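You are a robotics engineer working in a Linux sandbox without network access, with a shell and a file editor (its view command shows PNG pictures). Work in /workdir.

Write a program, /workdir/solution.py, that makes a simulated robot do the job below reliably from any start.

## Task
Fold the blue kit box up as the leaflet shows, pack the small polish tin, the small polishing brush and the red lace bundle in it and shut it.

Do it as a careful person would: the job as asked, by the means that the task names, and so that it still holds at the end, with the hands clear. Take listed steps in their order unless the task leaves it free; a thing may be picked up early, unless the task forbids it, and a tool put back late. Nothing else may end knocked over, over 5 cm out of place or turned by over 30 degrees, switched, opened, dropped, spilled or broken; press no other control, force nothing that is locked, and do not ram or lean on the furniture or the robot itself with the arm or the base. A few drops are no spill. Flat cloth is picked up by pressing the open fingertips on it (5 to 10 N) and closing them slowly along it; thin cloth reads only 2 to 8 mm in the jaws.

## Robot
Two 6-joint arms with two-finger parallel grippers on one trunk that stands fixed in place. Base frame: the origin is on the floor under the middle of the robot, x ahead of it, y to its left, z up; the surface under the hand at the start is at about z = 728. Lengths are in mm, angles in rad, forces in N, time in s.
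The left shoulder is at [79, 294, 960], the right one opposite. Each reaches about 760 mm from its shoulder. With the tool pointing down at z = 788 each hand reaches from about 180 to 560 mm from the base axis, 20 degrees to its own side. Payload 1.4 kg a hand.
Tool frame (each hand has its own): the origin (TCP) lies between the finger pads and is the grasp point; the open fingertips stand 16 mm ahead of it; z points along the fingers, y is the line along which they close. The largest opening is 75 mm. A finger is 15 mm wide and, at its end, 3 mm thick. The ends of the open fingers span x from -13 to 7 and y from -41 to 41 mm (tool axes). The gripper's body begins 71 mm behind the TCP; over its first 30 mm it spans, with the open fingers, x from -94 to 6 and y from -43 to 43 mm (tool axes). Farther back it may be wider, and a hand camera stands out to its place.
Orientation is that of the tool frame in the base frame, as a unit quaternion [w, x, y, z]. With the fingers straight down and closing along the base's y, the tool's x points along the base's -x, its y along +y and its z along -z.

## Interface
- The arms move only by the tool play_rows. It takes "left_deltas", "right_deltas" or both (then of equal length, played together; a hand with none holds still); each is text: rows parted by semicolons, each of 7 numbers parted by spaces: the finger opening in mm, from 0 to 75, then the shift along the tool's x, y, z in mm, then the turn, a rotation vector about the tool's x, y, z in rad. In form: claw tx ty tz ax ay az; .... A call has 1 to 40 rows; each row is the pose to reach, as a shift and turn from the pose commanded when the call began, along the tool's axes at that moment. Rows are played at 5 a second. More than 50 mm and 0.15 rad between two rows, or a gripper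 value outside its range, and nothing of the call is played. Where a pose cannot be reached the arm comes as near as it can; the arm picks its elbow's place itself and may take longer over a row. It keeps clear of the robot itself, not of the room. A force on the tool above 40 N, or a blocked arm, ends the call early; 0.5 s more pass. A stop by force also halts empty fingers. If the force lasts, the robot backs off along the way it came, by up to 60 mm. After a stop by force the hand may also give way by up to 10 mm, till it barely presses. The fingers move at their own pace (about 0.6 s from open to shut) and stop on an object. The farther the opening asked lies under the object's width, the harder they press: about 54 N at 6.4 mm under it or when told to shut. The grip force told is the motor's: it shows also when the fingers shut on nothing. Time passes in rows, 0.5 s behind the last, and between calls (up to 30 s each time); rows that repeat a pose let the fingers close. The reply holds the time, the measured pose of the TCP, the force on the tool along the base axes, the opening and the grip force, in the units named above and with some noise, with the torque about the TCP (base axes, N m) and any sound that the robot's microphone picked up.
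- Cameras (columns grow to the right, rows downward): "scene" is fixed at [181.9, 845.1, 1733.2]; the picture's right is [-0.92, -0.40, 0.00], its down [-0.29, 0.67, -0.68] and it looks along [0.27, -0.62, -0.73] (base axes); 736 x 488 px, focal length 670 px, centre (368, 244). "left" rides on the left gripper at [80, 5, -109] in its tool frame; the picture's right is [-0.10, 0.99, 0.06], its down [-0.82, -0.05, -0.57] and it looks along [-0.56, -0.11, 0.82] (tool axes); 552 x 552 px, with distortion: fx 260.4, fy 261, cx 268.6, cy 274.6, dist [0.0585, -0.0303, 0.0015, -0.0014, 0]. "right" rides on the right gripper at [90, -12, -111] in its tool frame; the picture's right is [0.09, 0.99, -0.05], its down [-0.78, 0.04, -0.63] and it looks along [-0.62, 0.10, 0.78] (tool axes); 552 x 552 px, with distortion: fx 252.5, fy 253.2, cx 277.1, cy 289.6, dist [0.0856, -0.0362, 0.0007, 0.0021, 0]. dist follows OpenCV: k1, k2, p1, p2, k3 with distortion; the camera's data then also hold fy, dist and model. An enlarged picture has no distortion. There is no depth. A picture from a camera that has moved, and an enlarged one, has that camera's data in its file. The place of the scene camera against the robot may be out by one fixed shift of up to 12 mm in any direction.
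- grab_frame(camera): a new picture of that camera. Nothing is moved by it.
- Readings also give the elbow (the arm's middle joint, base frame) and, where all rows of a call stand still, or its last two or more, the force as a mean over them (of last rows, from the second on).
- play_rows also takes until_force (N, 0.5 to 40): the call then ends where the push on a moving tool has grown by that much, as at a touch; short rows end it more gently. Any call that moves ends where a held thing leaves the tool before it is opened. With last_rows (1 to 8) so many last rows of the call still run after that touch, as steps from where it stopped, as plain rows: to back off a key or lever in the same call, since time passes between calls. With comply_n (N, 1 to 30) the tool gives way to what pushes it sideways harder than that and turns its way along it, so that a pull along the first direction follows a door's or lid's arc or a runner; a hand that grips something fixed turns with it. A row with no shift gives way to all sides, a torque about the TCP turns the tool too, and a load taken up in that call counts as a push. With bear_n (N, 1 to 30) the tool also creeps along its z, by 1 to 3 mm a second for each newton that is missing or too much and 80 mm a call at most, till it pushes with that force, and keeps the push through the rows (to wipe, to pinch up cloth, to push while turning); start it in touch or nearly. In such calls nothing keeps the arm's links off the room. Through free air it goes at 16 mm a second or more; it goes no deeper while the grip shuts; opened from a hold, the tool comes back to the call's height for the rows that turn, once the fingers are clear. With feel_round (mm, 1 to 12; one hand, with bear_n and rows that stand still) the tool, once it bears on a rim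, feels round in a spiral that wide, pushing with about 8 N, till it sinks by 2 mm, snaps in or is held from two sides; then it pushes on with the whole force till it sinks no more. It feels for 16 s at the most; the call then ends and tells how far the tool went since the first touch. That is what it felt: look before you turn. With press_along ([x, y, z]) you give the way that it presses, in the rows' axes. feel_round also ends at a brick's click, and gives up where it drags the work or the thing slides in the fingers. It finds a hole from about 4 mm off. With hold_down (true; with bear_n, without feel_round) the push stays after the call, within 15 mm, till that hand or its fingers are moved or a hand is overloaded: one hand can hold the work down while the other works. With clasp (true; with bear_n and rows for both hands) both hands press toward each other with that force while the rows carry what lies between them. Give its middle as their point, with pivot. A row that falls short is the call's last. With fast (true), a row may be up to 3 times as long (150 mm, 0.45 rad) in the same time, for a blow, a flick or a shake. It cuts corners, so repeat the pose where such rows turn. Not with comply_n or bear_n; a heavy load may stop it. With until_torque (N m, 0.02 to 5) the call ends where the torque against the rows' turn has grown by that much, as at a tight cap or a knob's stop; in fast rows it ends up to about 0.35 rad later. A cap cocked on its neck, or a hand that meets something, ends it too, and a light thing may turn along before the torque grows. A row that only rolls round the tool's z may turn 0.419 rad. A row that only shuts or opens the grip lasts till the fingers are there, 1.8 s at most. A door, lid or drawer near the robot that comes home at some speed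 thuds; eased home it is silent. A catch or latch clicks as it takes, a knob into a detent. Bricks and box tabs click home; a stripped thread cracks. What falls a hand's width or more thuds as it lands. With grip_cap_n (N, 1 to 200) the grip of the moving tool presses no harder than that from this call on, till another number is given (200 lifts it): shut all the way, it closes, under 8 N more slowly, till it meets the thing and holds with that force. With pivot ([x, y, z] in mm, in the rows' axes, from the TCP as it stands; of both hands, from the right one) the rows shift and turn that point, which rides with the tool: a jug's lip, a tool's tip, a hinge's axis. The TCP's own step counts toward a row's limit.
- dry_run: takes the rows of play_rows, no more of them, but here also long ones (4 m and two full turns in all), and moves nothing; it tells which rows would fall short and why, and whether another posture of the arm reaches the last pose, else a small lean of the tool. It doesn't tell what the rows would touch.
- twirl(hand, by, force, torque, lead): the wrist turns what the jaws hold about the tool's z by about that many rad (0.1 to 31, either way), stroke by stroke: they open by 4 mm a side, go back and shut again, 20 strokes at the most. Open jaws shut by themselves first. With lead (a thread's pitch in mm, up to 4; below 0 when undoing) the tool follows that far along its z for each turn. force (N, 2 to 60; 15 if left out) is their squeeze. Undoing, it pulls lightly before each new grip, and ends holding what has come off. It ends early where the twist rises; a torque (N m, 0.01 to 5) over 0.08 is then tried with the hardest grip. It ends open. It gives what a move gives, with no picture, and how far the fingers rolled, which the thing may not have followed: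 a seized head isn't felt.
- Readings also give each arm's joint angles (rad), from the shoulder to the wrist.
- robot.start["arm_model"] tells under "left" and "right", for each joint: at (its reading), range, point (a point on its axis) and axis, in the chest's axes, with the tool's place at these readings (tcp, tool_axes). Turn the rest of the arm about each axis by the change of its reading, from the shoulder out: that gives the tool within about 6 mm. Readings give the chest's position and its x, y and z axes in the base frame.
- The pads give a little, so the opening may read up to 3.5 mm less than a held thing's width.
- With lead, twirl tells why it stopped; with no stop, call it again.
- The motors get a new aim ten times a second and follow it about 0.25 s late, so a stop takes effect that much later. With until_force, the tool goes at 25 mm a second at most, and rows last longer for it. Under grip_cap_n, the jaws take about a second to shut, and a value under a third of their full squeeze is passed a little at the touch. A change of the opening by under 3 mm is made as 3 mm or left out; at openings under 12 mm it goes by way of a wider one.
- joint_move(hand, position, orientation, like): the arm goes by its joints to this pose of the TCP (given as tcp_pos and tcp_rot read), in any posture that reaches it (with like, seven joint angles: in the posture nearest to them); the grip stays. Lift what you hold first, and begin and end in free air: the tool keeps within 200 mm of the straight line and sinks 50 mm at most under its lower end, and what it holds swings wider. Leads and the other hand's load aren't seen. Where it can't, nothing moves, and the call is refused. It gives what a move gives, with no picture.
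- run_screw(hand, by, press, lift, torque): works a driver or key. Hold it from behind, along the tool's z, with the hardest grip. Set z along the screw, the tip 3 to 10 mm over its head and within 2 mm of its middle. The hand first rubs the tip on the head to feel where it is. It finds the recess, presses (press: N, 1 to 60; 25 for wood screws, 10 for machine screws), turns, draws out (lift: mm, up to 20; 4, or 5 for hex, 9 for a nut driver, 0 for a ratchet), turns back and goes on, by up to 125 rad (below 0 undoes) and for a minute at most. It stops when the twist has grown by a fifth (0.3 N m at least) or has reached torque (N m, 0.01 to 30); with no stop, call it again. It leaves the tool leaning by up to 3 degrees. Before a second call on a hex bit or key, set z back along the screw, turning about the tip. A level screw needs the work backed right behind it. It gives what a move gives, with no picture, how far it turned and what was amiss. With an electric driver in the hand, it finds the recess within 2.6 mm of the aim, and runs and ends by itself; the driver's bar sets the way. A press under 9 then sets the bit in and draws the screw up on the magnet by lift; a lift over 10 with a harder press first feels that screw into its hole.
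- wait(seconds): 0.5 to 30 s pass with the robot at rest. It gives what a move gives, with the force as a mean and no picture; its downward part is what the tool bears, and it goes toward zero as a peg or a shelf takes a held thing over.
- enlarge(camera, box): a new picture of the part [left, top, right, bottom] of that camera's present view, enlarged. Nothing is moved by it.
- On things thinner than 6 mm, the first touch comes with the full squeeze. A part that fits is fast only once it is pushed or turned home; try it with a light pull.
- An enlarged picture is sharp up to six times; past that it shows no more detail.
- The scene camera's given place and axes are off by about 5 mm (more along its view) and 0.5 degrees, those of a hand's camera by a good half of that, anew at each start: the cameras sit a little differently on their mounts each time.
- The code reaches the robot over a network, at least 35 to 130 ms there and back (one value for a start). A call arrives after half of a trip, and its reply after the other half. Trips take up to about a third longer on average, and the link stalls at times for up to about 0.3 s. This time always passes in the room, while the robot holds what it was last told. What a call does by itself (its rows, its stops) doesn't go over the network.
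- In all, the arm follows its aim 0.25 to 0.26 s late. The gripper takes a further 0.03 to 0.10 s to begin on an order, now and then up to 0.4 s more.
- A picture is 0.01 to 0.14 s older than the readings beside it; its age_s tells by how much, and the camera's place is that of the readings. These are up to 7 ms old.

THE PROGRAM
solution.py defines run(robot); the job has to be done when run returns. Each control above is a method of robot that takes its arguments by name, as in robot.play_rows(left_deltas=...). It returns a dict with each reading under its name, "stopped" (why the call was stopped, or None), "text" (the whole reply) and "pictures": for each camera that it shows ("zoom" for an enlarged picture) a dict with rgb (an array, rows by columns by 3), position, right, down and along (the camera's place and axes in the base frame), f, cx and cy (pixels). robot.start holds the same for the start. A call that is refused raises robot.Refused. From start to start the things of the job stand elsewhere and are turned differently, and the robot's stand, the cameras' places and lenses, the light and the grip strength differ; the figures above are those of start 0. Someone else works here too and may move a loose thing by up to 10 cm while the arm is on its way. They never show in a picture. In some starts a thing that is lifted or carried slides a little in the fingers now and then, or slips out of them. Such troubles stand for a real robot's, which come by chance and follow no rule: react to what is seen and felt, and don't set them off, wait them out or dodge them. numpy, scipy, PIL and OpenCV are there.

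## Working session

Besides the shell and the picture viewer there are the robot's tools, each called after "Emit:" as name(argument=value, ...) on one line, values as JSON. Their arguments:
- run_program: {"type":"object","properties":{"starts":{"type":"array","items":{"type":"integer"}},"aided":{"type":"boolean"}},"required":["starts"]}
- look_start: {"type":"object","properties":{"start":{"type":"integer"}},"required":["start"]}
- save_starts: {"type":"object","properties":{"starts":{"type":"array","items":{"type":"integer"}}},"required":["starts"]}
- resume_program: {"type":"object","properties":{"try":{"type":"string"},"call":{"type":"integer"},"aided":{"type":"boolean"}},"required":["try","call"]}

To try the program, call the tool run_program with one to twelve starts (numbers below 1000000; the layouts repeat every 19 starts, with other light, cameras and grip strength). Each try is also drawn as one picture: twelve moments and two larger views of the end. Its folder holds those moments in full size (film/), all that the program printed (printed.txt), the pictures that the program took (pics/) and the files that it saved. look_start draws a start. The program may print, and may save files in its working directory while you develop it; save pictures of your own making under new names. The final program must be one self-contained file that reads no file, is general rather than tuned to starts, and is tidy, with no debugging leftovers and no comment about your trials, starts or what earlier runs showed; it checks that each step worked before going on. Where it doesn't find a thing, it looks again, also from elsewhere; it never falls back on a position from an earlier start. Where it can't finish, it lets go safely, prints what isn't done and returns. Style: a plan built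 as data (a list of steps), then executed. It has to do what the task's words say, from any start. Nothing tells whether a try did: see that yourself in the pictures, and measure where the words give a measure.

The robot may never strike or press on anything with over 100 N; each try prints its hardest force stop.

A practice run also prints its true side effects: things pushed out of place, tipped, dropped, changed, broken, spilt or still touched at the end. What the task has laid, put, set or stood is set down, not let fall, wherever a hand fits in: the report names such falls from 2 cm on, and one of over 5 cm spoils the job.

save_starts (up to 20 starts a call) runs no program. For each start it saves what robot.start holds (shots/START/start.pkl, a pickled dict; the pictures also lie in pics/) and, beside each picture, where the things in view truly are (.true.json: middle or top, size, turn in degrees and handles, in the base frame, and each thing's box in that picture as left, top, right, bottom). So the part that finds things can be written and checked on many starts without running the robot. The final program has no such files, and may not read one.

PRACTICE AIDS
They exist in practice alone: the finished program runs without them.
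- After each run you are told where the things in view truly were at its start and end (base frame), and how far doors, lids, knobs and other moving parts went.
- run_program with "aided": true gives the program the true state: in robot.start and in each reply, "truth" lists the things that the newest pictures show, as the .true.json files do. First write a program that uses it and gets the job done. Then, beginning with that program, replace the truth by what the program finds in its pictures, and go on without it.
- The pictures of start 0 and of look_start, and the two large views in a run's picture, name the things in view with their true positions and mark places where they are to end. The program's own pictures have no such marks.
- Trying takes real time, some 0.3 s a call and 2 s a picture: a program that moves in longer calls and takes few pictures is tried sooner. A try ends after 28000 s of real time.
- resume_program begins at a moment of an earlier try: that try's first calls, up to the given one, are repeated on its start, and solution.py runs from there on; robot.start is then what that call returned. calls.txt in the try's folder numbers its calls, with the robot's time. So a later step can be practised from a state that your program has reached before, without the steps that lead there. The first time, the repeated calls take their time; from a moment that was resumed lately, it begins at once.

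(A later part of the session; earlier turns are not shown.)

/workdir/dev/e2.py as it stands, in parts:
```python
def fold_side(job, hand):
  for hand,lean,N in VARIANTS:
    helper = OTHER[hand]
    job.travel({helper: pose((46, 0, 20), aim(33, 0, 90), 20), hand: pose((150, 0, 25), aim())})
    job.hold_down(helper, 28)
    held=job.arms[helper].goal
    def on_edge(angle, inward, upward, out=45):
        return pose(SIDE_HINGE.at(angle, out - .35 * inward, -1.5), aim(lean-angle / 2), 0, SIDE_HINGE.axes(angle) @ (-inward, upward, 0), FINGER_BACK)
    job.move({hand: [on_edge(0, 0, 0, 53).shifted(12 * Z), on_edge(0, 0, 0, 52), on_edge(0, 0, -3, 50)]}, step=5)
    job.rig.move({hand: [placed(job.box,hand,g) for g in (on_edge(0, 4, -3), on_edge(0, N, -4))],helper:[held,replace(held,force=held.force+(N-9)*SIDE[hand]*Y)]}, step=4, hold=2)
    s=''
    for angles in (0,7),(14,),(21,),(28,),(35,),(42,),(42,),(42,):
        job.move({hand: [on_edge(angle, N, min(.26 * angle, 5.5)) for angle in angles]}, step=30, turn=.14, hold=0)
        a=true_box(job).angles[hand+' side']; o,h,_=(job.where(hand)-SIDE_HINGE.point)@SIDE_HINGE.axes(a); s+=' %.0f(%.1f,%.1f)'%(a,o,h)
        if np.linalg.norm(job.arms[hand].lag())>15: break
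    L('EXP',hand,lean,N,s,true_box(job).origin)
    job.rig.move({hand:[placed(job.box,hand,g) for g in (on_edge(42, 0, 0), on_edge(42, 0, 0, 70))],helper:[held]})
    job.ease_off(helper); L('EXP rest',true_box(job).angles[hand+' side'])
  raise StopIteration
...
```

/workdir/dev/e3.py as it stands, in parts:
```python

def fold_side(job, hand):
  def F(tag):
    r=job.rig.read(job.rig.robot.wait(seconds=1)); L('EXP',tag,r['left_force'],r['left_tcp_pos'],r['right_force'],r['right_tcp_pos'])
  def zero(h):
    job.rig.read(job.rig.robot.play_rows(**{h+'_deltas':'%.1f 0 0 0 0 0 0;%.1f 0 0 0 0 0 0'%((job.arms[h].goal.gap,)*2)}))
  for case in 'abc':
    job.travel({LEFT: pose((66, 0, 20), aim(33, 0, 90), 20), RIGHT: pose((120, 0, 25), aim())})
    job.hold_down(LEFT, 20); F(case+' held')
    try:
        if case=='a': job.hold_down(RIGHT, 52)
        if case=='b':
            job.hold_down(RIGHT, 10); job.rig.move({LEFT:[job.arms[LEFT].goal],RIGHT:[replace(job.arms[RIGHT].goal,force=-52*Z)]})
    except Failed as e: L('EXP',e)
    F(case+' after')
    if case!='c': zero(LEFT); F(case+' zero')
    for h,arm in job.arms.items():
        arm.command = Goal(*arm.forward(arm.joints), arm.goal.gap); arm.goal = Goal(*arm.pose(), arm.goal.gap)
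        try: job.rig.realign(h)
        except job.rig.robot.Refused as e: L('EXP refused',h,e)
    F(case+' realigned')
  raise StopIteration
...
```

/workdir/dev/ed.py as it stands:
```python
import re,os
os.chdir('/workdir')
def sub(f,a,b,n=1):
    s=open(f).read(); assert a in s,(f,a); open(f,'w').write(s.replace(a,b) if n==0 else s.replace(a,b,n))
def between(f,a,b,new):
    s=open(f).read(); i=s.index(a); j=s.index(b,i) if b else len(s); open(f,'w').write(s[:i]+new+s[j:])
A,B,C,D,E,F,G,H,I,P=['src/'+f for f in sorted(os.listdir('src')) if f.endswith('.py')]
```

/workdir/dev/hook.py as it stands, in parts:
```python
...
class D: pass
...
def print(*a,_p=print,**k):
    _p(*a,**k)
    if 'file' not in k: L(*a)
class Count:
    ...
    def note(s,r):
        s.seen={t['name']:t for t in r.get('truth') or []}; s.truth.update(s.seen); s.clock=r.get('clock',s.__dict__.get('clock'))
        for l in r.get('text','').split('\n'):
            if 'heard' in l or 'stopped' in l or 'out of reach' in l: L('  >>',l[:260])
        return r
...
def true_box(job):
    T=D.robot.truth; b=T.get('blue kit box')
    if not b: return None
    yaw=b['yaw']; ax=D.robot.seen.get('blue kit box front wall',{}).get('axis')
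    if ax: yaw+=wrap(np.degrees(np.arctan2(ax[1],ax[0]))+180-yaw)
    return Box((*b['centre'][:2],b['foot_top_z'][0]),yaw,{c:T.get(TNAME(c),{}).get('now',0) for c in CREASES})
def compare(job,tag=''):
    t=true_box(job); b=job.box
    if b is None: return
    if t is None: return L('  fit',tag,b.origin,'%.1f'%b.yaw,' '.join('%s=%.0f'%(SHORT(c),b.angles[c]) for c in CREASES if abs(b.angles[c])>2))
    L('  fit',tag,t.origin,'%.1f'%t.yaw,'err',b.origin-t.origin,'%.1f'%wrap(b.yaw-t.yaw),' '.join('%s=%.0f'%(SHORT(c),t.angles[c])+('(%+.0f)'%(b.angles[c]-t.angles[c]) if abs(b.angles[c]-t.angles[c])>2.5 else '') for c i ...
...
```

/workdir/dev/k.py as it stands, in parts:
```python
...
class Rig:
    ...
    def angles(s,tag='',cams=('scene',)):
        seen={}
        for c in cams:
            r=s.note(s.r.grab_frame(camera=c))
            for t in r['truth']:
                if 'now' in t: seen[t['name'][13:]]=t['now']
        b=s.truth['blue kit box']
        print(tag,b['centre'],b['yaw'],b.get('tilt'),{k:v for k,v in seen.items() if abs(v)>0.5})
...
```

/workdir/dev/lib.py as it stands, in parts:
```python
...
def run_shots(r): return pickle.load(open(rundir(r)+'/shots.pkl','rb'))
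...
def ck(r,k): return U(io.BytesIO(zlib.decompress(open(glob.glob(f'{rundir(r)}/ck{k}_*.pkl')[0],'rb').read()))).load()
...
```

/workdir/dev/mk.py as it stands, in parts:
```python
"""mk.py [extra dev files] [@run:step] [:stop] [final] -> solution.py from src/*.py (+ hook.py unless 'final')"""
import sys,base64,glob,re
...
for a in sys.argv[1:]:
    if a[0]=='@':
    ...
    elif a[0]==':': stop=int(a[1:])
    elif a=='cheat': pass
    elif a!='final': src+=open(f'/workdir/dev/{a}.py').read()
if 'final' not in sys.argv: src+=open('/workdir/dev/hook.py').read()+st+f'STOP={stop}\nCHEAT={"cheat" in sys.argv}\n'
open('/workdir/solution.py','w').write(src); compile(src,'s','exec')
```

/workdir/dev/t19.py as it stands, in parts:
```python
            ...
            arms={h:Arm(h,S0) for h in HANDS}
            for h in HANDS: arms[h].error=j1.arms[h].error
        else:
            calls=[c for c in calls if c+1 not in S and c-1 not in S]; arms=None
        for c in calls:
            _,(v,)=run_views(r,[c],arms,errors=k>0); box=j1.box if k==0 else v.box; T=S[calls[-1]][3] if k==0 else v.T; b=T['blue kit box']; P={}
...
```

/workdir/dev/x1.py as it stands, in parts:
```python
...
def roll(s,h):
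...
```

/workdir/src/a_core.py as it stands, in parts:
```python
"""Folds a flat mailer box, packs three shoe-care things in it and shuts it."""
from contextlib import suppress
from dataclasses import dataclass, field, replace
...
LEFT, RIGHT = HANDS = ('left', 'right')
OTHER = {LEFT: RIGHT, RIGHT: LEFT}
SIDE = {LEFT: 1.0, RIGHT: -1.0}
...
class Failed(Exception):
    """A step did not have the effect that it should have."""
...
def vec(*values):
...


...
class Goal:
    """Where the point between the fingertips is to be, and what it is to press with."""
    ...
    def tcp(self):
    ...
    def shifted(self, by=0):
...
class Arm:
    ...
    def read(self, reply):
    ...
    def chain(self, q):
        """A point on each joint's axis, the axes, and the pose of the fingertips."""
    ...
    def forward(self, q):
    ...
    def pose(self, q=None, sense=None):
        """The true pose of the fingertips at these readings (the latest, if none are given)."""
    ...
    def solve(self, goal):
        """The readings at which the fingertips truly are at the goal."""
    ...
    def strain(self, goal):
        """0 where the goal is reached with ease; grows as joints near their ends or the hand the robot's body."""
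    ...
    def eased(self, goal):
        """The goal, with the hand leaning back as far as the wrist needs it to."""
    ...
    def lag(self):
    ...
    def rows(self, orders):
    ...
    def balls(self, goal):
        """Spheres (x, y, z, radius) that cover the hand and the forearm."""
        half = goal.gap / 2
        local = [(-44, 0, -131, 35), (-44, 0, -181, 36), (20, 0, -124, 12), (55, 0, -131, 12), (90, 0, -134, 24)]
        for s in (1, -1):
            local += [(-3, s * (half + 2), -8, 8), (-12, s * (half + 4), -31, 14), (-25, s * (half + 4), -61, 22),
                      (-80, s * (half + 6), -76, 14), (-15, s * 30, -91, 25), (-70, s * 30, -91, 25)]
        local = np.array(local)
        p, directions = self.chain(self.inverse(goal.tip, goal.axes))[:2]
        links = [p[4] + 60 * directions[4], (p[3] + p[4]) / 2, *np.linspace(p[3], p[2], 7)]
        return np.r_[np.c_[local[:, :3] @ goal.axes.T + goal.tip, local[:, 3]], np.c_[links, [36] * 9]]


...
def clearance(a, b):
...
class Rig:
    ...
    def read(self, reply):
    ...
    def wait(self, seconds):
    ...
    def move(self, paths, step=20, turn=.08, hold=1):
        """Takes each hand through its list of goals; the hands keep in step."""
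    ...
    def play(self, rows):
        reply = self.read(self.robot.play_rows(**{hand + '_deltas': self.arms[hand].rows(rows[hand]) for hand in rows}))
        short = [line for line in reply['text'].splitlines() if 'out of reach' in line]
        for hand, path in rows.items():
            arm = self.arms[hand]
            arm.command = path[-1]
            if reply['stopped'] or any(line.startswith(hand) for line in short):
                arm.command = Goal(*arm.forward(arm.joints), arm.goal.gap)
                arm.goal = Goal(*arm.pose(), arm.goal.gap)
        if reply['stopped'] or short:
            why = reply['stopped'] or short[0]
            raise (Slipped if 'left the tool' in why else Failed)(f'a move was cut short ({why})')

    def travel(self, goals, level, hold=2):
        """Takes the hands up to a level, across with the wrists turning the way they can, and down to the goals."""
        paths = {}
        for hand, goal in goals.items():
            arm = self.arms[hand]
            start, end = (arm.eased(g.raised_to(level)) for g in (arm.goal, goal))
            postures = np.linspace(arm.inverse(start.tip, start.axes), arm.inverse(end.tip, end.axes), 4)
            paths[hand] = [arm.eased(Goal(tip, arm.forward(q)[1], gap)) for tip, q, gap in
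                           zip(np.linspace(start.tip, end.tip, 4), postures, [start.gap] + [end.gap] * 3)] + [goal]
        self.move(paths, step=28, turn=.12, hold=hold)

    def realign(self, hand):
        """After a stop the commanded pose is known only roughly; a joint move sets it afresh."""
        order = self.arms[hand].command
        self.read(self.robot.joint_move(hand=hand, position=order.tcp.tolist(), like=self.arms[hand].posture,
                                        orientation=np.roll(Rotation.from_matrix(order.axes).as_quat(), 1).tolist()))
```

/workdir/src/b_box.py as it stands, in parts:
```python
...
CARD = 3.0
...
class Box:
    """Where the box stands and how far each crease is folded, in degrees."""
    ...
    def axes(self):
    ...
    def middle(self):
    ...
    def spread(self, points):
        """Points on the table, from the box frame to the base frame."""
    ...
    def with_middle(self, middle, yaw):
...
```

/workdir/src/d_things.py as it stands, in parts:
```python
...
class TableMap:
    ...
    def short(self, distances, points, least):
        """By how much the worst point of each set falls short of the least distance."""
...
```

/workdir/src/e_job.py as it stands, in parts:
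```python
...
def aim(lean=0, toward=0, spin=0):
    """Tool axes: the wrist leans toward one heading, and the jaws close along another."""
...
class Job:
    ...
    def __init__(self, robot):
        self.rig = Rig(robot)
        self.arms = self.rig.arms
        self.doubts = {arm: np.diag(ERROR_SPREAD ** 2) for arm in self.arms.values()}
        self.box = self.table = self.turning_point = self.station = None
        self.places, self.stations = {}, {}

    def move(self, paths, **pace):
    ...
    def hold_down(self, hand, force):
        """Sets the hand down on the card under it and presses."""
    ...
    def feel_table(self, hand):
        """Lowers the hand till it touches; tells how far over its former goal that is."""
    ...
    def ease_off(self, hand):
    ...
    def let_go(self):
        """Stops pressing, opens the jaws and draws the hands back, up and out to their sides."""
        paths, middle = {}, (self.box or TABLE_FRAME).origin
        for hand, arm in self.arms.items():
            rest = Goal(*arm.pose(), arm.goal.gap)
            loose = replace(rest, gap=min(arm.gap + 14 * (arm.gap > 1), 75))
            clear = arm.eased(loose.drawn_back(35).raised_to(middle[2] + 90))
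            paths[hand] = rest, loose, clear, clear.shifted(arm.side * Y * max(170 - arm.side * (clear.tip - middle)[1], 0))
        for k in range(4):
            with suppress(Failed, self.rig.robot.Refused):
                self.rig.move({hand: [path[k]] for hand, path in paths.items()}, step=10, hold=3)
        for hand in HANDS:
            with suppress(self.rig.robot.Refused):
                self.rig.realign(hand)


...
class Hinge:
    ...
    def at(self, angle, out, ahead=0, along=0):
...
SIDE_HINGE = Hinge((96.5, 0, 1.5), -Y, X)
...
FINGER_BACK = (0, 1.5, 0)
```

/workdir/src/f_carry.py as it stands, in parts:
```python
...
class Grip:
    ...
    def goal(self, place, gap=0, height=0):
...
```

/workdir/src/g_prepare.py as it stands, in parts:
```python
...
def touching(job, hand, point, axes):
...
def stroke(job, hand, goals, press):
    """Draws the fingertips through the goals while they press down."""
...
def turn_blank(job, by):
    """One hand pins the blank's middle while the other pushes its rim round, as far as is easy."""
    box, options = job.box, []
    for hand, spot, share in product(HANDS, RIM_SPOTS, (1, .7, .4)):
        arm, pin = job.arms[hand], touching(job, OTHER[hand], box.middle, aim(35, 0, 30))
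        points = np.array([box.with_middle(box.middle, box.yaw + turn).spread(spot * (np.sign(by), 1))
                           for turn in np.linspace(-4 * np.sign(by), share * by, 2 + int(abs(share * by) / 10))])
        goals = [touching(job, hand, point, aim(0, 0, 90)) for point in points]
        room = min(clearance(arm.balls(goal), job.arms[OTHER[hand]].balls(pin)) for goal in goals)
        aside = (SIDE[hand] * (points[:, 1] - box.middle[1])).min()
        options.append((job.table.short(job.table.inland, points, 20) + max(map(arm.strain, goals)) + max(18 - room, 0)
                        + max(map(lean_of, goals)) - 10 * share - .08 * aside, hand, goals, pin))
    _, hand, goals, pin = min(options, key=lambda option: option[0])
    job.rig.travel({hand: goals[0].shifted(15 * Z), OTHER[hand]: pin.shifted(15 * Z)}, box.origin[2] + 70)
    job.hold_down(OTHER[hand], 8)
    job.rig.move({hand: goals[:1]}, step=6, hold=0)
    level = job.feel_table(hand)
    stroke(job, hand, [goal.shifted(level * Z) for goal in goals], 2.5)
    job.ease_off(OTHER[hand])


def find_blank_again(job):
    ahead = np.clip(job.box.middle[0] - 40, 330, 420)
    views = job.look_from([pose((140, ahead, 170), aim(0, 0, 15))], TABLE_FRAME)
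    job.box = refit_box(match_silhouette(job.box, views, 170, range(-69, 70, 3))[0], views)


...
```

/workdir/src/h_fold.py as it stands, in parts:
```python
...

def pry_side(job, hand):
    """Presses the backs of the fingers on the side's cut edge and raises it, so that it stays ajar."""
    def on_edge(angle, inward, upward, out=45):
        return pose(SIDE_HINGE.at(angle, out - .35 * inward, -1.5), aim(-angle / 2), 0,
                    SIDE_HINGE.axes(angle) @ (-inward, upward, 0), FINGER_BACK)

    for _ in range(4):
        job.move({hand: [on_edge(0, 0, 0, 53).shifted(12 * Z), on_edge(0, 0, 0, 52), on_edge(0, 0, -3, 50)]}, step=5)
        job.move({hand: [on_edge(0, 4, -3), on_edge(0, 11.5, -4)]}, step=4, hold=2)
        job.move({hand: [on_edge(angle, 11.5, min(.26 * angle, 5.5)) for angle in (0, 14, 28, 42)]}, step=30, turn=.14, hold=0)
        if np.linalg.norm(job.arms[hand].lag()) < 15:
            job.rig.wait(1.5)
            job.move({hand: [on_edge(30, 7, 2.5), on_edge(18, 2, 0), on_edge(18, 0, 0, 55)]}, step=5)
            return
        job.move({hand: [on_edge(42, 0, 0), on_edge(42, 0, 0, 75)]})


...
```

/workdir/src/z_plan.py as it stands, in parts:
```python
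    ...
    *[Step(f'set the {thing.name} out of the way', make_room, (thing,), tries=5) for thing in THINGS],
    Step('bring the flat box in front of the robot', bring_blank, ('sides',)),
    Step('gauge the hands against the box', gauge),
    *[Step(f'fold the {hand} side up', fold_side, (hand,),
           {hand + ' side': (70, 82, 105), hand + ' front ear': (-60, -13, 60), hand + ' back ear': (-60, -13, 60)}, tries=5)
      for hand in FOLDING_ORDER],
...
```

```bash
cd /workdir; grep -n "Slipped" src/*; cat src/i_shut.py; cat dev/lib.py | head -60
```

```text
src/a_core.py:21:class Slipped(Failed):
src/a_core.py:309:            raise (Slipped if 'left the tool' in why else Failed)(f'a move was cut short ({why})')
src/i_shut.py:90:        with suppress(Slipped):


# ----------------------------------------------------------------- shutting

FAR_TIP, NEAR_TIP = (4, -20, 0), (4, 20, 0)
WALL_GRIP = pose((79, -63.2, 41.5), aim(57, 0, 90), 2)
LID_HINGE = Hinge((0, 72, 48), -X, -Y)


def lower_lid(job, hand):
    """One hand holds the front wall while the other swings the lid over, till the wings are in."""
    def behind_lid(back, lid, off=0, force=(0, 0, 0), aside=0):
        back, lid = np.maximum((back, lid), np.minimum(rest, (88, 68)))
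        total = back + lid
        toward = np.interp(total, (50, 90), (-20, 0))
        spot = on_lid(back, lid, pose((np.interp(total, (50, 85), (55, 0)) + aside, 2 + off, 98), UPRIGHT)).tip
        return pose(spot, aim(55, toward, toward + np.interp(total, (90, 136, 158), (0, 40, 64))), 40, force, FAR_TIP)

    helper, rest = OTHER[hand], (job.box.angles['back wall'], job.box.angles['lid'])
    job.travel({helper: replace(WALL_GRIP.shifted(22 * Z), gap=28), hand: behind_lid(*rest, 28, aside=75)}, 100)
    job.move({helper: [replace(WALL_GRIP, gap=28)]}, step=10, hold=3)
    job.move({helper: [WALL_GRIP]}, hold=4)
    job.expect_card([helper], 3 * CARD)
    job.move({hand: [behind_lid(*rest, 28)], helper: [replace(WALL_GRIP, force=-8 * Z)]}, step=10)
    push = BracedPush(job, hand)
    job.move({hand: [behind_lid(55, 8, 14, (0, -.7, .3)), behind_lid(70, 10, 5, (0, -1.2, 0))]}, step=10, hold=2)
    job.move({hand: [behind_lid(85, 13, 0, (0, -1.7, 0))]}, step=10, hold=2)
    for lid, y, z in (26, -1.7, -.7), (39, -1.4, -1.5), (50, -1, -2), (60, -.7, -2.2), (68, -.5, -2.2):
        for _ in range(2):
            push.to(behind_lid(88, lid, 0, (0, y, z)), (-1, -3, -4), (1, 0, 1))


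def rolled(by):
    """The hand lies along the lid; rolling it takes the near finger down in front of the flap."""
    return rot(X, np.interp(by, (0, 30), (0, 18))) @ aim(55, 0, np.interp(by, (-22, 0, 30), (64, 90, 105)))


def backing(point, force=(0, 0, 0)):
    return pose(point, aim(20), 70, force, (4, -35, 0))


def hold_lid_ajar(job, hand, out):
    """The far finger keeps the lid where the wings are in and the flap still clears the wall."""
    push = BracedPush(job, hand)
    for by in -8, 4, 4:
        push.to(pose(LID_HINGE.at(21.5, out), rolled(by), 40, -1.8 * Z, FAR_TIP), (-.5, -1, -5), (.5, .5, 1))


def tuck_flap(job, hand):
    """The near finger pushes the flap over the wall, then takes it down; tells whether it got behind the wall."""
    def push_to(y, z, inward, downward):
        by = np.interp(z, (55, 66, 73, 82), (28, 25, 21, 10))
        push.to(pose((0, y, z), rolled(by), 40, (0, inward, -downward), NEAR_TIP), (-1.5, 0, -7), (.5, 12, 0))
        return job.where(hand, NEAR_TIP)[1:]

    push = BracedPush(job, hand)
    for stage in (-56, 82, 1, 1), (-53, 81, 2, .8), (-47, 78, 4, .6), (-47, 77, 4, .6):
        y, z = push_to(*stage)
    for _ in range(5):
        if y < -48:
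            y, z = push_to(-44, 75, 5.2, .6)
    for _ in range(14):
        if y > -53 and z > 53:
            y, z = push_to(-45, max(z - 6, 48), 5, 1.6)
    return y > -53 and z < 56


def press_lid(job, hand):
    """Tells whether the lid went all the way down."""
    spot, push = job.where(hand, FAR_TIP), BracedPush(job, hand)
    for by in 20, 0, -15:
        push.go(pose(spot, rolled(by), 44, -2 * Z, FAR_TIP))
    for z in 60, 54, 54, 50, 50, 50:
        push.to(pose((0, spot[1] - 3, z), rolled(-15), 44, -2 * Z, FAR_TIP), (-.5, -.3, -6), (.5, .5, 0))
    job.rig.wait(4)
    return job.where(hand, FAR_TIP)[2] < 54


def shut_lid(job, hand):
    """One hand works the lid and its flap; once the wings are in, the other one backs the box up."""
    helper, opened = OTHER[hand], replace(WALL_GRIP, gap=20)
    lower_lid(job, hand)
    out = np.linalg.norm((job.where(hand, FAR_TIP) - LID_HINGE.point)[1:])
    hold_lid_ajar(job, hand, out)
    job.move({helper: [WALL_GRIP, opened]}, hold=2)
    job.move({helper: [opened.shifted(vec(25, 0, 20)), pose((140, -50, 75), opened.axes, 20), pose((135, 85, 70), aim(30, 0, 30), 50),
                       backing((35, 84, 50)), backing((35, 80, 8))]}, turn=.12)
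    job.move({helper: [backing((35, 75, 2)), backing((35, 75, 0), -8 * Z)]}, step=5)
    for _ in range(3):
        with suppress(Slipped):
            hold_lid_ajar(job, hand, out)
            if tuck_flap(job, hand) and press_lid(job, hand):
                break
    else:
        raise Failed('the flap does not go in')
    job.ease_off(hand)
    job.move({helper: [backing((35, 75, 0)), backing((35, 88, 10)), backing((60, 90, 90))]})
"""offline: all of src/ in one namespace + helpers"""
import glob,pickle,json,time,sys
for f in sorted(glob.glob('/workdir/src/[a-y]_*.py')): exec(compile(open(f).read(),f,'exec'))
from util import sheet
np.set_printoptions(precision=1,suppress=True,linewidth=200)
STARTS=sorted(int(p.split('/')[-1]) for p in glob.glob('/workdir/shots/*'))
def truth(n):
    out={}
    for m in [k for k in STARTS if k%19==n%19 and k!=n]+[n]:
        for f in glob.glob(f'/workdir/shots/{m}/pics/*.true.json'):
            T=json.load(open(f)); T=T if isinstance(T,list) else T.get('things',T); out.update({t['name']:t for t in T})
    return out
def start_views(n):
    s=pickle.load(open(f'/workdir/shots/{n}/start.pkl','rb')); arms={h:Arm(h,s) for h in HANDS}
    return arms,[View(s['pictures'][h],arms[h],arms[OTHER[h]]) for h in HANDS]
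def draw(box,v,gain=1.0):
    im=np.clip(v.rgb*gain*(.6+.4*v.free[...,None])+(1-v.free[...,None])*[25,0,0],0,255).astype(np.uint8)
    p,o,_=box.edges(v); px=v.project(p); met=v.find_edges(px,o,2)[1]
    for q,m in zip(np.rint(px).astype(int),met): im[q[1],q[0]]=(0,255,0) if m else (255,0,0)
    return im
def start_fit(n):
    arms,views=start_views(n)
    box=match_silhouette(Box((420,0,728),0),views,300,range(0,360,6))[0]
    S={v:match_silhouette(box,[v],60,range(-12,13,3)) for v in views}
    good={v:s[0] for v,s in S.items() if s[1]>9000}
    fit=Fit(box,list(good),[300,300,8,60]+[.01]*14,{a:np.diag(ERROR_SPREAD**2) for a in arms.values()})
    fit.pull_to(good); fit.follow_edges((16,12,8,5,3,3)); return arms,views,box
def true_in(box,n,name):
    T=truth(n); b=T['blue kit box']; t=T[name]; d=box.yaw-b['yaw']
    return box.origin+rot(Z,d)@(vec(*t['centre'])-b['centre'])*[1,1,0]+Z*t['size'][2],t['yaw']+d
NAMES={'tin':'small polish tin','brush':'small polishing brush','laces':'red lace bundle'}
def survey(n,run='051'):
    s=pickle.load(open(f'/workdir/shots/{n}/start.pkl','rb')); arms={h:Arm(h,s) for h in HANDS}; views=[]
    for h,pic,st in pickle.load(open(f'/workdir/runs/{run}_start{n}/survey.pkl','rb')):
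        for k,a in arms.items(): a.joints,a.sense,a.gap=st[k]
        views.append(View(pic,arms[h],arms[OTHER[h]]))
    box=match_silhouette(Box((420,0,728),0),views,300,range(0,360,6))[0]
    S={v:match_silhouette(box,[v],60,range(-12,13,3)) for v in views}
    good={v:s[0] for v,s in S.items() if s[1]>9000}
    fit=Fit(box,list(good),[300,300,8,60]+[.01]*14,{a:np.diag(ERROR_SPREAD**2) for a in arms.values()})
    fit.pull_to(good); fit.follow_edges((16,12,8,5,3,3)); return arms,views,box
SURV=(97,100,106,113,117,129,130)
from PIL import Image
import io,zlib
def rundir(r):
    r,_,n=str(r).partition('.'); return glob.glob(f'/workdir/runs/{int(r):03d}_*'+(f'start{n}' if n else ''))[0]
def run_shots(r): return pickle.load(open(rundir(r)+'/shots.pkl','rb'))
S0=pickle.load(open('/workdir/shots/0/start.pkl','rb'))
def run_views(r,calls,arms=None,errors=True):
    S=run_shots(r); arms=arms or {h:Arm(h,S0) for h in HANDS}; out=[]; F=sorted(glob.glob(rundir(r)+'/pics/*.png'),key=lambda f:int(f.split('/')[-1].split('_')[0]))
    for n in calls:
        h,pic,st,T,seen,k,box=S[n]
        for g,a in arms.items():
            a.joints,a.sense,a.gap,e=st[g]
            if errors: a.error=e
        f=[f for f in F if f.endswith(h+'.png') and np.abs(vec(*json.load(open(f[:-4]+'.json'))['position'])-pic['position']).max()<.051]
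        f=min(f,key=lambda f:abs(int(f.split('/')[-1].split('_')[0])-n))
        v=View(dict(pic,rgb=np.array(Image.open(f).convert('RGB'))),arms[h],arms[OTHER[h]]); v.T,v.seen,v.box,v.n,v.file=T,seen,box and Box(*box),n,f; out.append(v)
    return arms,out
def step_calls(r,k): return [n for n,s in run_shots(r).items() if s[5]==k]
```

View /workdir/runs/069_start50/film.png

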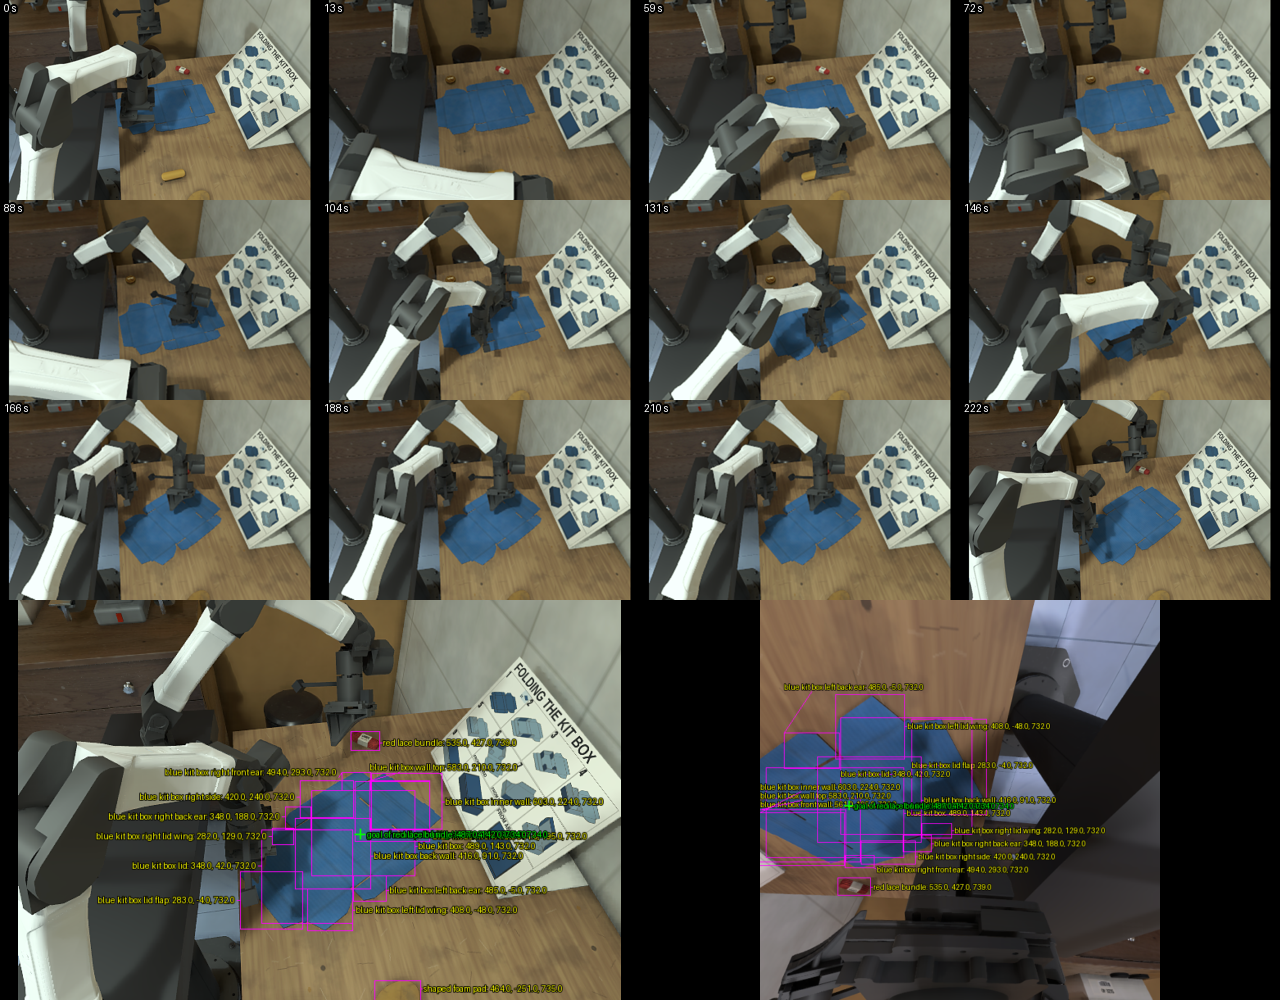

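```bash
cd /workdir/dev; grep -h "^RIM_SPOTS" ../bak/*/* ; sed -n 60,90p lib.py; cat > t30.py <<'E'
from lib import *
job=ck('69.50',4)
print(job.turning_point, job.box.origin, job.box.yaw)
S=run_shots('69.50'); 
SP=vec((132, 178), (-118, 119), (-144, -55), (-95, -134),(116,-125),(85,253))
def options(box,by):
    out=[]
    for hand, spot, share in product(HANDS, SP, (1, .7, .4)):
        arm, pin = job.arms[hand], touching(job, OTHER[hand], box.middle, aim(35, 0, 30)); o=job.arms[OTHER[hand]]
        points = np.array([box.with_middle(box.middle, box.yaw + turn).spread(spot * (np.sign(by), 1))
                           for turn in np.linspace(-4 * np.sign(by), share * by, 2 + int(abs(share * by) / 10))])
        goals = [touching(job, hand, point, aim(0, 0, 90)) for point in points]
        rd=lambda a,g:a.balls(Goal(*a.forward(a.solve(g)),g.gap))
        room = min(clearance(arm.balls(goal), o.balls(pin)) for goal in goals)
        room2 = min(clearance(rd(arm,goal), rd(o,pin)) for goal in goals)
        room3 = clearance(rd(arm,arm.eased(goals[0].shifted(70*Z))), rd(o,o.eased(pin.shifted(70*Z))))
        aside = (SIDE[hand] * (points[:, 1] - box.middle[1])).min()
        parts=vec(job.table.short(job.table.inland, points, 20) , max(map(arm.strain, goals)) , max(18 - room, 0), max(map(lean_of, goals)), - 10 * share, - .08 * aside)
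        out.append((parts.sum(),hand,spot,share,parts,vec(room,room2,room3,o.strain(pin)),points[0]))
    for x in sorted(out,key=lambda x:x[0])[:7]: print(*x)
    print()
for n in (50,60,76):
    b=Box(*S[n][6]); print(b.origin,b.yaw); options(b,62)
E
python3 t30.py
```

```text
RIM_SPOTS = vec((132, 178), (-118, 119), (-95, -134))      # a finger here turns the blank to the left
RIM_SPOTS = vec((132, 178), (-118, 119), (-144, -55), (-95, -134))      # a finger here turns the blank to the left
def step_calls(r,k): return [n for n,s in run_shots(r).items() if s[5]==k]
class U(pickle.Unpickler):
    def persistent_load(s,k): return None if k=='robot' else globals()[k]
def ck(r,k): return U(io.BytesIO(zlib.decompress(open(glob.glob(f'{rundir(r)}/ck{k}_*.pkl')[0],'rb').read()))).load()
from scipy.spatial import ConvexHull
def finger_room(g,angles,zmin=10):
    """box-frame goal (right hand) -> least distance of raised card rims to the fingers"""
    b=Box((0,0,0),0,{**dict.fromkeys(CREASES,0),**angles}); P=np.concatenate([PANELS[n].rim@R.T+s for n,(R,s) in b.frames().items()]); P=(P[P[:,2]>zmin]-g.tip)@g.axes
    f=[(5,-1,1),(5,4,1),(-6,-1,1),(-6,4,1),(9,-2,-30),(8,14,-40),(6,-4,-80),(6,26,-80),(-60,-2,-68),(-60,24,-68)]
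    return min((P@E[:,:3].T+E[:,3]).max(1).min() for s in (1,-1) for E in [ConvexHull([(x,s*(g.gap/2+y),z) for x,y,z in f]).equations])
[439.2 105.4] [474.1 207.5 731.5] 97.21887624458179
[495.5 119.7 731.5] 100.00006261526649
-13.931839274551848 right [-118.  119.] 0.4 [ 0.   0.   0.   0.  -4.  -9.9] [18.8 12.1 30.7  0. ] [390.  -13.8]
-11.726025664292541 left [ 116. -125.] 1 [  0.    0.    0.    9.  -10.  -10.7] [52.8 56.5 58.2  0. ] [608.2 244.4]
-10.658344112108825 right [-118.  119.] 0.7 [ 0.   0.   0.1  6.  -7.  -9.8] [17.9  8.3 30.7  0. ] [390.  -13.8]
-8.726025664292541 left [ 116. -125.] 0.7 [  0.    0.    0.    9.   -7.  -10.7] [52.8 56.5 58.2  0. ] [608.2 244.4]
-7.009841568670625 left [132. 178.] 0.4 [ 0.  0.  0.  0. -4. -3.] [58.  57.5 63.5  0. ] [305.2 228.7]
-5.726025664292541 left [ 116. -125.] 0.4 [  0.    0.    0.    9.   -4.  -10.7] [52.8 56.5 58.2  0. ] [608.2 244.4]
-5.332169597220427 left [132. 178.] 0.7 [ 0.   0.   0.   0.  -7.   1.7] [26.8 23.4 63.5  0. ] [305.2 228.7]

[509.7 136.  731.4] 114.81676687607609
-20.76326648234923 left [ 116. -125.] 1 [  0.    0.    0.    3.  -10.  -13.8] [66.  70.2 71.7  0. ] [586.7 285.4]
-17.76326648234923 left [ 116. -125.] 0.7 [  0.    0.    0.    3.   -7.  -13.8] [66.  70.2 71.7  0. ] [586.7 285.4]
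-14.763266482349229 left [ 116. -125.] 0.4 [  0.    0.    0.    3.   -4.  -13.8] [66.  70.2 71.7  0. ] [586.7 285.4]
-9.301550062133241 right [ 85. 253.] 1 [  0.    0.    0.    0.  -10.    0.7] [65.  77.4 48.1  0. ] [244.4 122.1]
-8.077133244742061 right [-118.  119.] 0.4 [  0.    0.    0.    6.   -4.  -10.1] [19.5 11.4 26.2  0. ] [441.8 -20.1]
-6.301550062133242 right [ 85. 253.] 0.7 [ 0.   0.   0.   0.  -7.   0.7] [65.  77.4 48.1  0. ] [244.4 122.1]
-3.3015500621332423 right [ 85. 253.] 0.4 [ 0.   0.   0.   0.  -4.   0.7] [65.  77.4 48.1  0. ] [244.4 122.1]

[489.9 138.2 731.4] 124.6432258428381
-23.150281038534896 left [ 116. -125.] 1 [  0.    0.    0.    0.  -10.  -13.2] [76.1 76.6 77.8  0. ] [540.3 298.6]
-22.28288987850992 left [ 116. -125.] 0.7 [  0.    0.    0.    0.   -7.  -15.3] [76.1 76.6 77.8  0. ] [540.3 298.6]
-19.28288987850992 left [ 116. -125.] 0.4 [  0.    0.    0.    0.   -4.  -15.3] [76.1 76.6 77.8  0. ] [540.3 298.6]
-1.7719487231930957 right [132. 178.] 1 [  0.    1.2   0.    3.  -10.    4. ] [19.7 36.6 29.6  0. ] [271.5 157.9]
-0.8262503159350931 left [132. 178.] 0.4 [ 0.   0.   0.   0.  -4.   3.2] [20.2 15.7 65.5  0. ] [271.5 157.9]
1.2280512768069043 right [132. 178.] 0.7 [ 0.   1.2  0.   3.  -7.   4. ] [19.7 36.6 29.6  0. ] [271.5 157.9]
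1.3123052677290015 right [ 85. 253.] 1 [  7.5   6.1   0.    0.  -10.   -2.3] [79.8 88.1 84.8  0. ] [230.9  79.2]
```

```bash
cd /workdir/dev; cat > t31.py <<'E'
from lib import *
job=ck('69.50',4); S=run_shots('69.50'); box=Box(*S[76][6]); job.box=box
hand=RIGHT; arm=job.arms[hand]; o=job.arms[LEFT]
pin=touching(job, LEFT, box.middle, aim(35, 0, 30)); g=touching(job,hand,vec(271.5,157.9),aim(0,0,90))
for dz in (70,50,30,15,0):
    B=[];C=[]
    for a,gg in ((arm,g),(o,pin)):
        q=a.solve(a.eased(gg.shifted(dz*Z))); B.append(a.balls(Goal(*a.forward(q),0))); C.append(a.chain(q)[0])
        if dz==70: print(a.name,q*57.3); print(C[-1])
    d=np.linalg.norm(B[0][:,None,:3]-B[1][None,:,:3],axis=2)-B[0][:,None,3]-B[1][None,:,3]
    i,j=np.unravel_index(d.argmin(),d.shape); print(dz,d.min(),i,j,B[0][i],B[1][j])
    U=[np.c_[np.linspace(c[1],c[2],8),[36]*8] for c in C]
    print('  upper',clearance(B[0],U[1]),clearance(B[1],U[0]),clearance(*U))
E
python3 t31.py; grep -h -A1 "would meet the other" ../runs/*/log.txt | cut -c1-200 | grep -v "^--" | grep -v "cut short" | head -40
```

```text
right [68.9 66.7 35.5 69.1 -1.2 25.1]
[[  60.  -300.   960. ]
 [  67.2 -281.3  960. ]
 [ 154.5  -55.2 1064.6]
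 [ 245.3  180.  1071.8]
 [ 249.3  190.5  998.7]
 [ 249.3  190.5  998.7]]
left [-12.8  44.1  87.   41.2 -34.5 -13.6]
[[  60.   300.   960. ]
 [  79.5  295.6  960. ]
 [ 258.6  254.8 1149.7]
 [ 477.2  205.1 1034. ]
 [ 487.   202.9  960.7]
 [ 487.   202.9  960.7]]
70 29.633991277570942 19 24 [ 245.3  180.  1071.8   36. ] [ 295.   246.6 1130.4   36. ]
  upper 24.047019012675136 265.93226004665115 255.46398284986486
50 37.82869686858058 19 24 [ 245.4  180.6 1051.8   36. ] [ 300.6  245.3 1121.3   36. ]
  upper 26.965315467283745 264.70798158693503 254.21311172544677
30 39.34075835896974 16 4 [284.4 231.3 874.2  25. ] [368.1 228.5 846.1  24. ]
  upper 30.62509080205473 263.11064814290285 252.19945539962993
15 36.81544364583509 16 4 [286.1 236.4 855.7  25. ] [368.  228.6 831.2  24. ]
  upper 26.817627481336885 260.8252116161114 243.14517691385072
0 36.63099422911928 16 4 [286.2 236.7 840.7  25. ] [367.9 228.6 816.3  24. ]
  upper 31.649897295231398 260.05716347586593 241.92836675357165
  >> left hand out of reach, approached as far as the arm can: row 23 (row 23: the arm would meet the other arm; short by 11.0 mm and 0.0 rad)
    38 stroke  l(-6,231,1 lag 0,0,0 g0.0) box492,128,96.3
  fit end [492. 128. 730.] 96.3 err [ 3.5 -5.7  2. ] -3.6 
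  >> left hand out of reach, approached as far as the arm can: row 4 (row 4: the arm would meet the other arm; short by 4.0 mm and 0.0 rad)
    350 travel  l(52,-37,66 lag 0,0,0 g0.0) wt=73 iw=99
    351 let_go  l(51,-33,65 lag 2,-4,1 g0.0) r(18,-52,22 lag 1,-2,-2 g9.7) fw=90 wt=70 iw=107 box425,3,-88.9
  >> right hand out of reach, approached as far as the arm can: row 16 (row 16: the arm would meet the other arm; short by 4.0 mm and 0.017 rad)
    68 travel  r(138,166,72 lag 0,0,0 g0.0) l(-4,54,68 lag 4,0,-53 g0.0)
    69 let_go  l(-1,51,122 lag -3,3,-54 g0.0) r(137,170,67 lag 1,-4,5 g0.0)
  >> right hand out of reach, approached as far as the arm can: row 16 (row 16: the arm would meet the other arm; short by 4.0 mm and 0.017 rad)
    78 travel  r(138,167,73 lag 0,0,0 g0.0) l(-3,53,67 lag 3,1,-52 g0.0)
    79 let_go  l(0,50,120 lag -3,3,-53 g0.0) r(137,168,69 lag 2,-1,4 g0.0)
  >> right hand out of reach, approached as far as the arm can: row 16 (row 16: the arm would meet the other arm; short by 6.0 mm and 0.017 rad)
    88 travel  r(138,167,73 lag 0,0,0 g0.0) l(-3,53,68 lag 3,1,-53 g0.0)
    89 let_go  l(-1,51,123 lag -3,2,-55 g0.0) r(137,169,69 lag 1,-2,5 g0.0)
```

```bash
cd /workdir; cat > dev/p1.py <<'E'
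exec(open('/workdir/dev/ed.py').read())
between(A,'''        for hand, path in rows.items():
            arm = self.arms[hand]
            arm.command = path[-1]''','''    def travel(self, goals, level, hold=2):''','''        for hand, path in rows.items():
            self.arms[hand].command = path[-1]
        if reply['stopped'] or short:
            for arm in self.arms.values():
                arm.command = Goal(*arm.forward(arm.joints), arm.goal.gap)
                arm.goal = Goal(*arm.pose(), arm.goal.gap)
            self.realign()
            why = reply['stopped'] or short[0]
            raise (Slipped if 'left the tool' in why else Failed)(f'a move was cut short ({why})')

''')
between(A,'    def realign(self, hand):',None,'''    def realign(self):
        """After a stop the commanded poses are known only roughly; joint moves set them afresh."""
        for hand, arm in self.arms.items():
            with suppress(self.robot.Refused):
                self.read(self.robot.joint_move(hand=hand, position=arm.command.tcp.tolist(), like=arm.posture,
                                                orientation=np.roll(Rotation.from_matrix(arm.command.axes).as_quat(), 1).tolist()))
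''')
sub(E,'''        for hand in HANDS:
            with suppress(self.rig.robot.Refused):
                self.rig.realign(hand)
''','''        self.rig.realign()
''')
sub(A,'''"""Spheres (x, y, z, radius) that cover the hand and the forearm."""''','''"""Spheres (x, y, z, radius) that cover the hand and the arm."""''')
sub(A,'''np.c_[links, [36] * 9]]''','''np.c_[links, [36] * 9],
                     np.c_[np.linspace(p[2], p[1], 6)[:4], [48] * 4]]''')
sub(A,'from contextlib import suppress','from collections import Counter\nfrom contextlib import contextmanager, suppress')
sub(E,'''        self.places, self.stations = {}, {}
''','''        self.places, self.stations, self.setbacks = {}, {}, Counter()

    @contextmanager
    def trying(self, *choice):
        """Counts a failure against the choice that led to it, so that another one is preferred next time."""
        self.setbacks[choice] += 1
        yield
        self.setbacks[choice] -= 1
''')
sub(G,'''RIM_SPOTS = vec((132, 178), (-118, 119), (-144, -55), (-95, -134))      # a finger here turns the blank to the left''',
'''# A finger that pushes at one of these spots turns the blank to the left.
RIM_SPOTS = (132, 178), (85, 253), (-118, 119), (-144, -55), (-95, -134), (116, -125)''')
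between(G,'''    box, options = job.box, []
    for hand, spot, share''','def find_blank_again','''    def option(hand, spot, share):
        arm, helper = job.arms[hand], job.arms[OTHER[hand]]
        points = np.array([box.with_middle(box.middle, box.yaw + turn).spread(vec(*spot) * (np.sign(by), 1))
                           for turn in np.linspace(-4 * np.sign(by), share * by, 2 + int(abs(share * by) / 10))])
        goals, pin = [touching(job, hand, point, aim(0, 0, 90)) for point in points], touching(job, helper.name, box.middle, aim(35, 0, 30))
        room = min(clearance(arm.balls(goal), helper.balls(pin)) for goal in goals)
        aside = (arm.side * (points[:, 1] - box.middle[1])).min()
        cost = (job.table.short(job.table.inland, points, 20) + max(map(arm.strain, goals)) + helper.strain(pin) + 2 * max(22 - room, 0)
                + max(map(lean_of, goals)) - 10 * share - .08 * aside + 25 * job.setbacks[hand, spot])
        return cost, hand, spot, goals, pin

    box = job.box
    _, hand, spot, goals, pin = min((option(*choice) for choice in product(HANDS, RIM_SPOTS, (1, .7, .4))), key=lambda o: o[0])
    with job.trying(hand, spot):
        job.rig.travel({hand: goals[0].shifted(15 * Z), OTHER[hand]: pin.shifted(15 * Z)}, box.origin[2] + 70)
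        job.hold_down(OTHER[hand], 8)
        job.rig.move({hand: goals[:1]}, step=6, hold=0)
        level = job.feel_table(hand)
        stroke(job, hand, [goal.shifted(level * Z) for goal in goals], 2.5)
        job.ease_off(OTHER[hand])


''')
between(H,'def pry_side','def fold_side','''HOLDING = pose((46, 0, CARD), aim(33, 0, 90), 20, -27 * Z)


def pry_side(job, hand, rest):
    """Presses the backs of the fingers on the side's cut edge and raises it, so that it stays ajar."""
    def on_edge(angle, inward, upward, out=45):
        return pose(SIDE_HINGE.at(angle, out - .35 * inward, -1.5) - 45 * np.sin(np.radians(rest)) * Z, aim(-angle / 2), 0,
                    SIDE_HINGE.axes(angle) @ (-inward, upward, 0), FINGER_BACK)

    helper = OTHER[hand]
    job.move({hand: [on_edge(rest, 0, 0, 53).shifted(12 * Z), on_edge(rest, 0, 0, 52), on_edge(rest, 0, -3, 50)]}, step=5)
    job.move({hand: [on_edge(rest, 4, -3), on_edge(rest, 15, -4)],
              helper: [HOLDING, replace(HOLDING, force=HOLDING.force - 6 * X)]}, step=4, hold=2)
    job.move({hand: [on_edge(rest, 15, 0)]}, hold=0)
    for angle in np.linspace(rest, 42, 7)[1:]:
        job.move({hand: [on_edge(angle, 15, min(.26 * (angle - rest), 5.5))]}, step=30, turn=.14, hold=0)
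        if np.linalg.norm(job.arms[hand].lag()) > 15:
            job.move({hand: [on_edge(42, 0, 0), on_edge(42, 0, 0, 75)], helper: [HOLDING]})
            job.ease_off(helper)
            raise Failed('the fingers slipped off the edge')
    job.rig.wait(1.5)
    job.move({hand: [on_edge(30, 9, 2.5), on_edge(18, 2, 0), on_edge(18, 0, 0, 55)], helper: [HOLDING]}, step=5)


''')
sub(H,'''    helper = OTHER[hand]
    job.travel({helper: pose((46, 0, 20), aim(33, 0, 90), 20), hand: pose((150, 0, 25), aim())})
    job.hold_down(helper, 30)
    if job.box.angles[hand + ' side'] < 10:
        pry_side(job, hand)
''','''    helper, rest = OTHER[hand], max(job.box.angles[hand + ' side'], 0)
    job.travel({helper: HOLDING.shifted(17 * Z), hand: pose((150, 0, 25), aim())})
    job.move({helper: [HOLDING.shifted(), HOLDING]}, step=6)
    if rest < 10:
        pry_side(job, hand, rest)
''')
sub(P,"""hand + ' back ear': (-60, -13, 60)}, tries=5)""","""hand + ' back ear': (-60, -13, 60)}, tries=8)""")
sub(P,"""bring_blank, ('sides',)),""","""bring_blank, ('sides',), tries=5),""")
sub('dev/hook.py',"""        for l in r.get('text','').split('\\n'):""","""        for h in HANDS:
            if h+'_force' in r: s.__dict__.setdefault('force',{})[h]=np.linalg.norm(r[h+'_force'])
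        for l in r.get('text','').split('\\n'):""")
sub('dev/hook.py',"""        t=true_box(job)
        if t:
            s+=''.join""","""        warn+=''.join(' !!%sF%.0f'%(h[0],f) for h,f in D.robot.force.items() if f>36.5)
        s+=''.join(' %sF%.0f'%(h[0],f) for h,f in D.robot.force.items() if 28<f<=36.5)
        t=true_box(job)
        if t:
            s+=''.join""")
E
python3 dev/p1.py; python3 dev/mk.py :8
```

```text
(no output)
```

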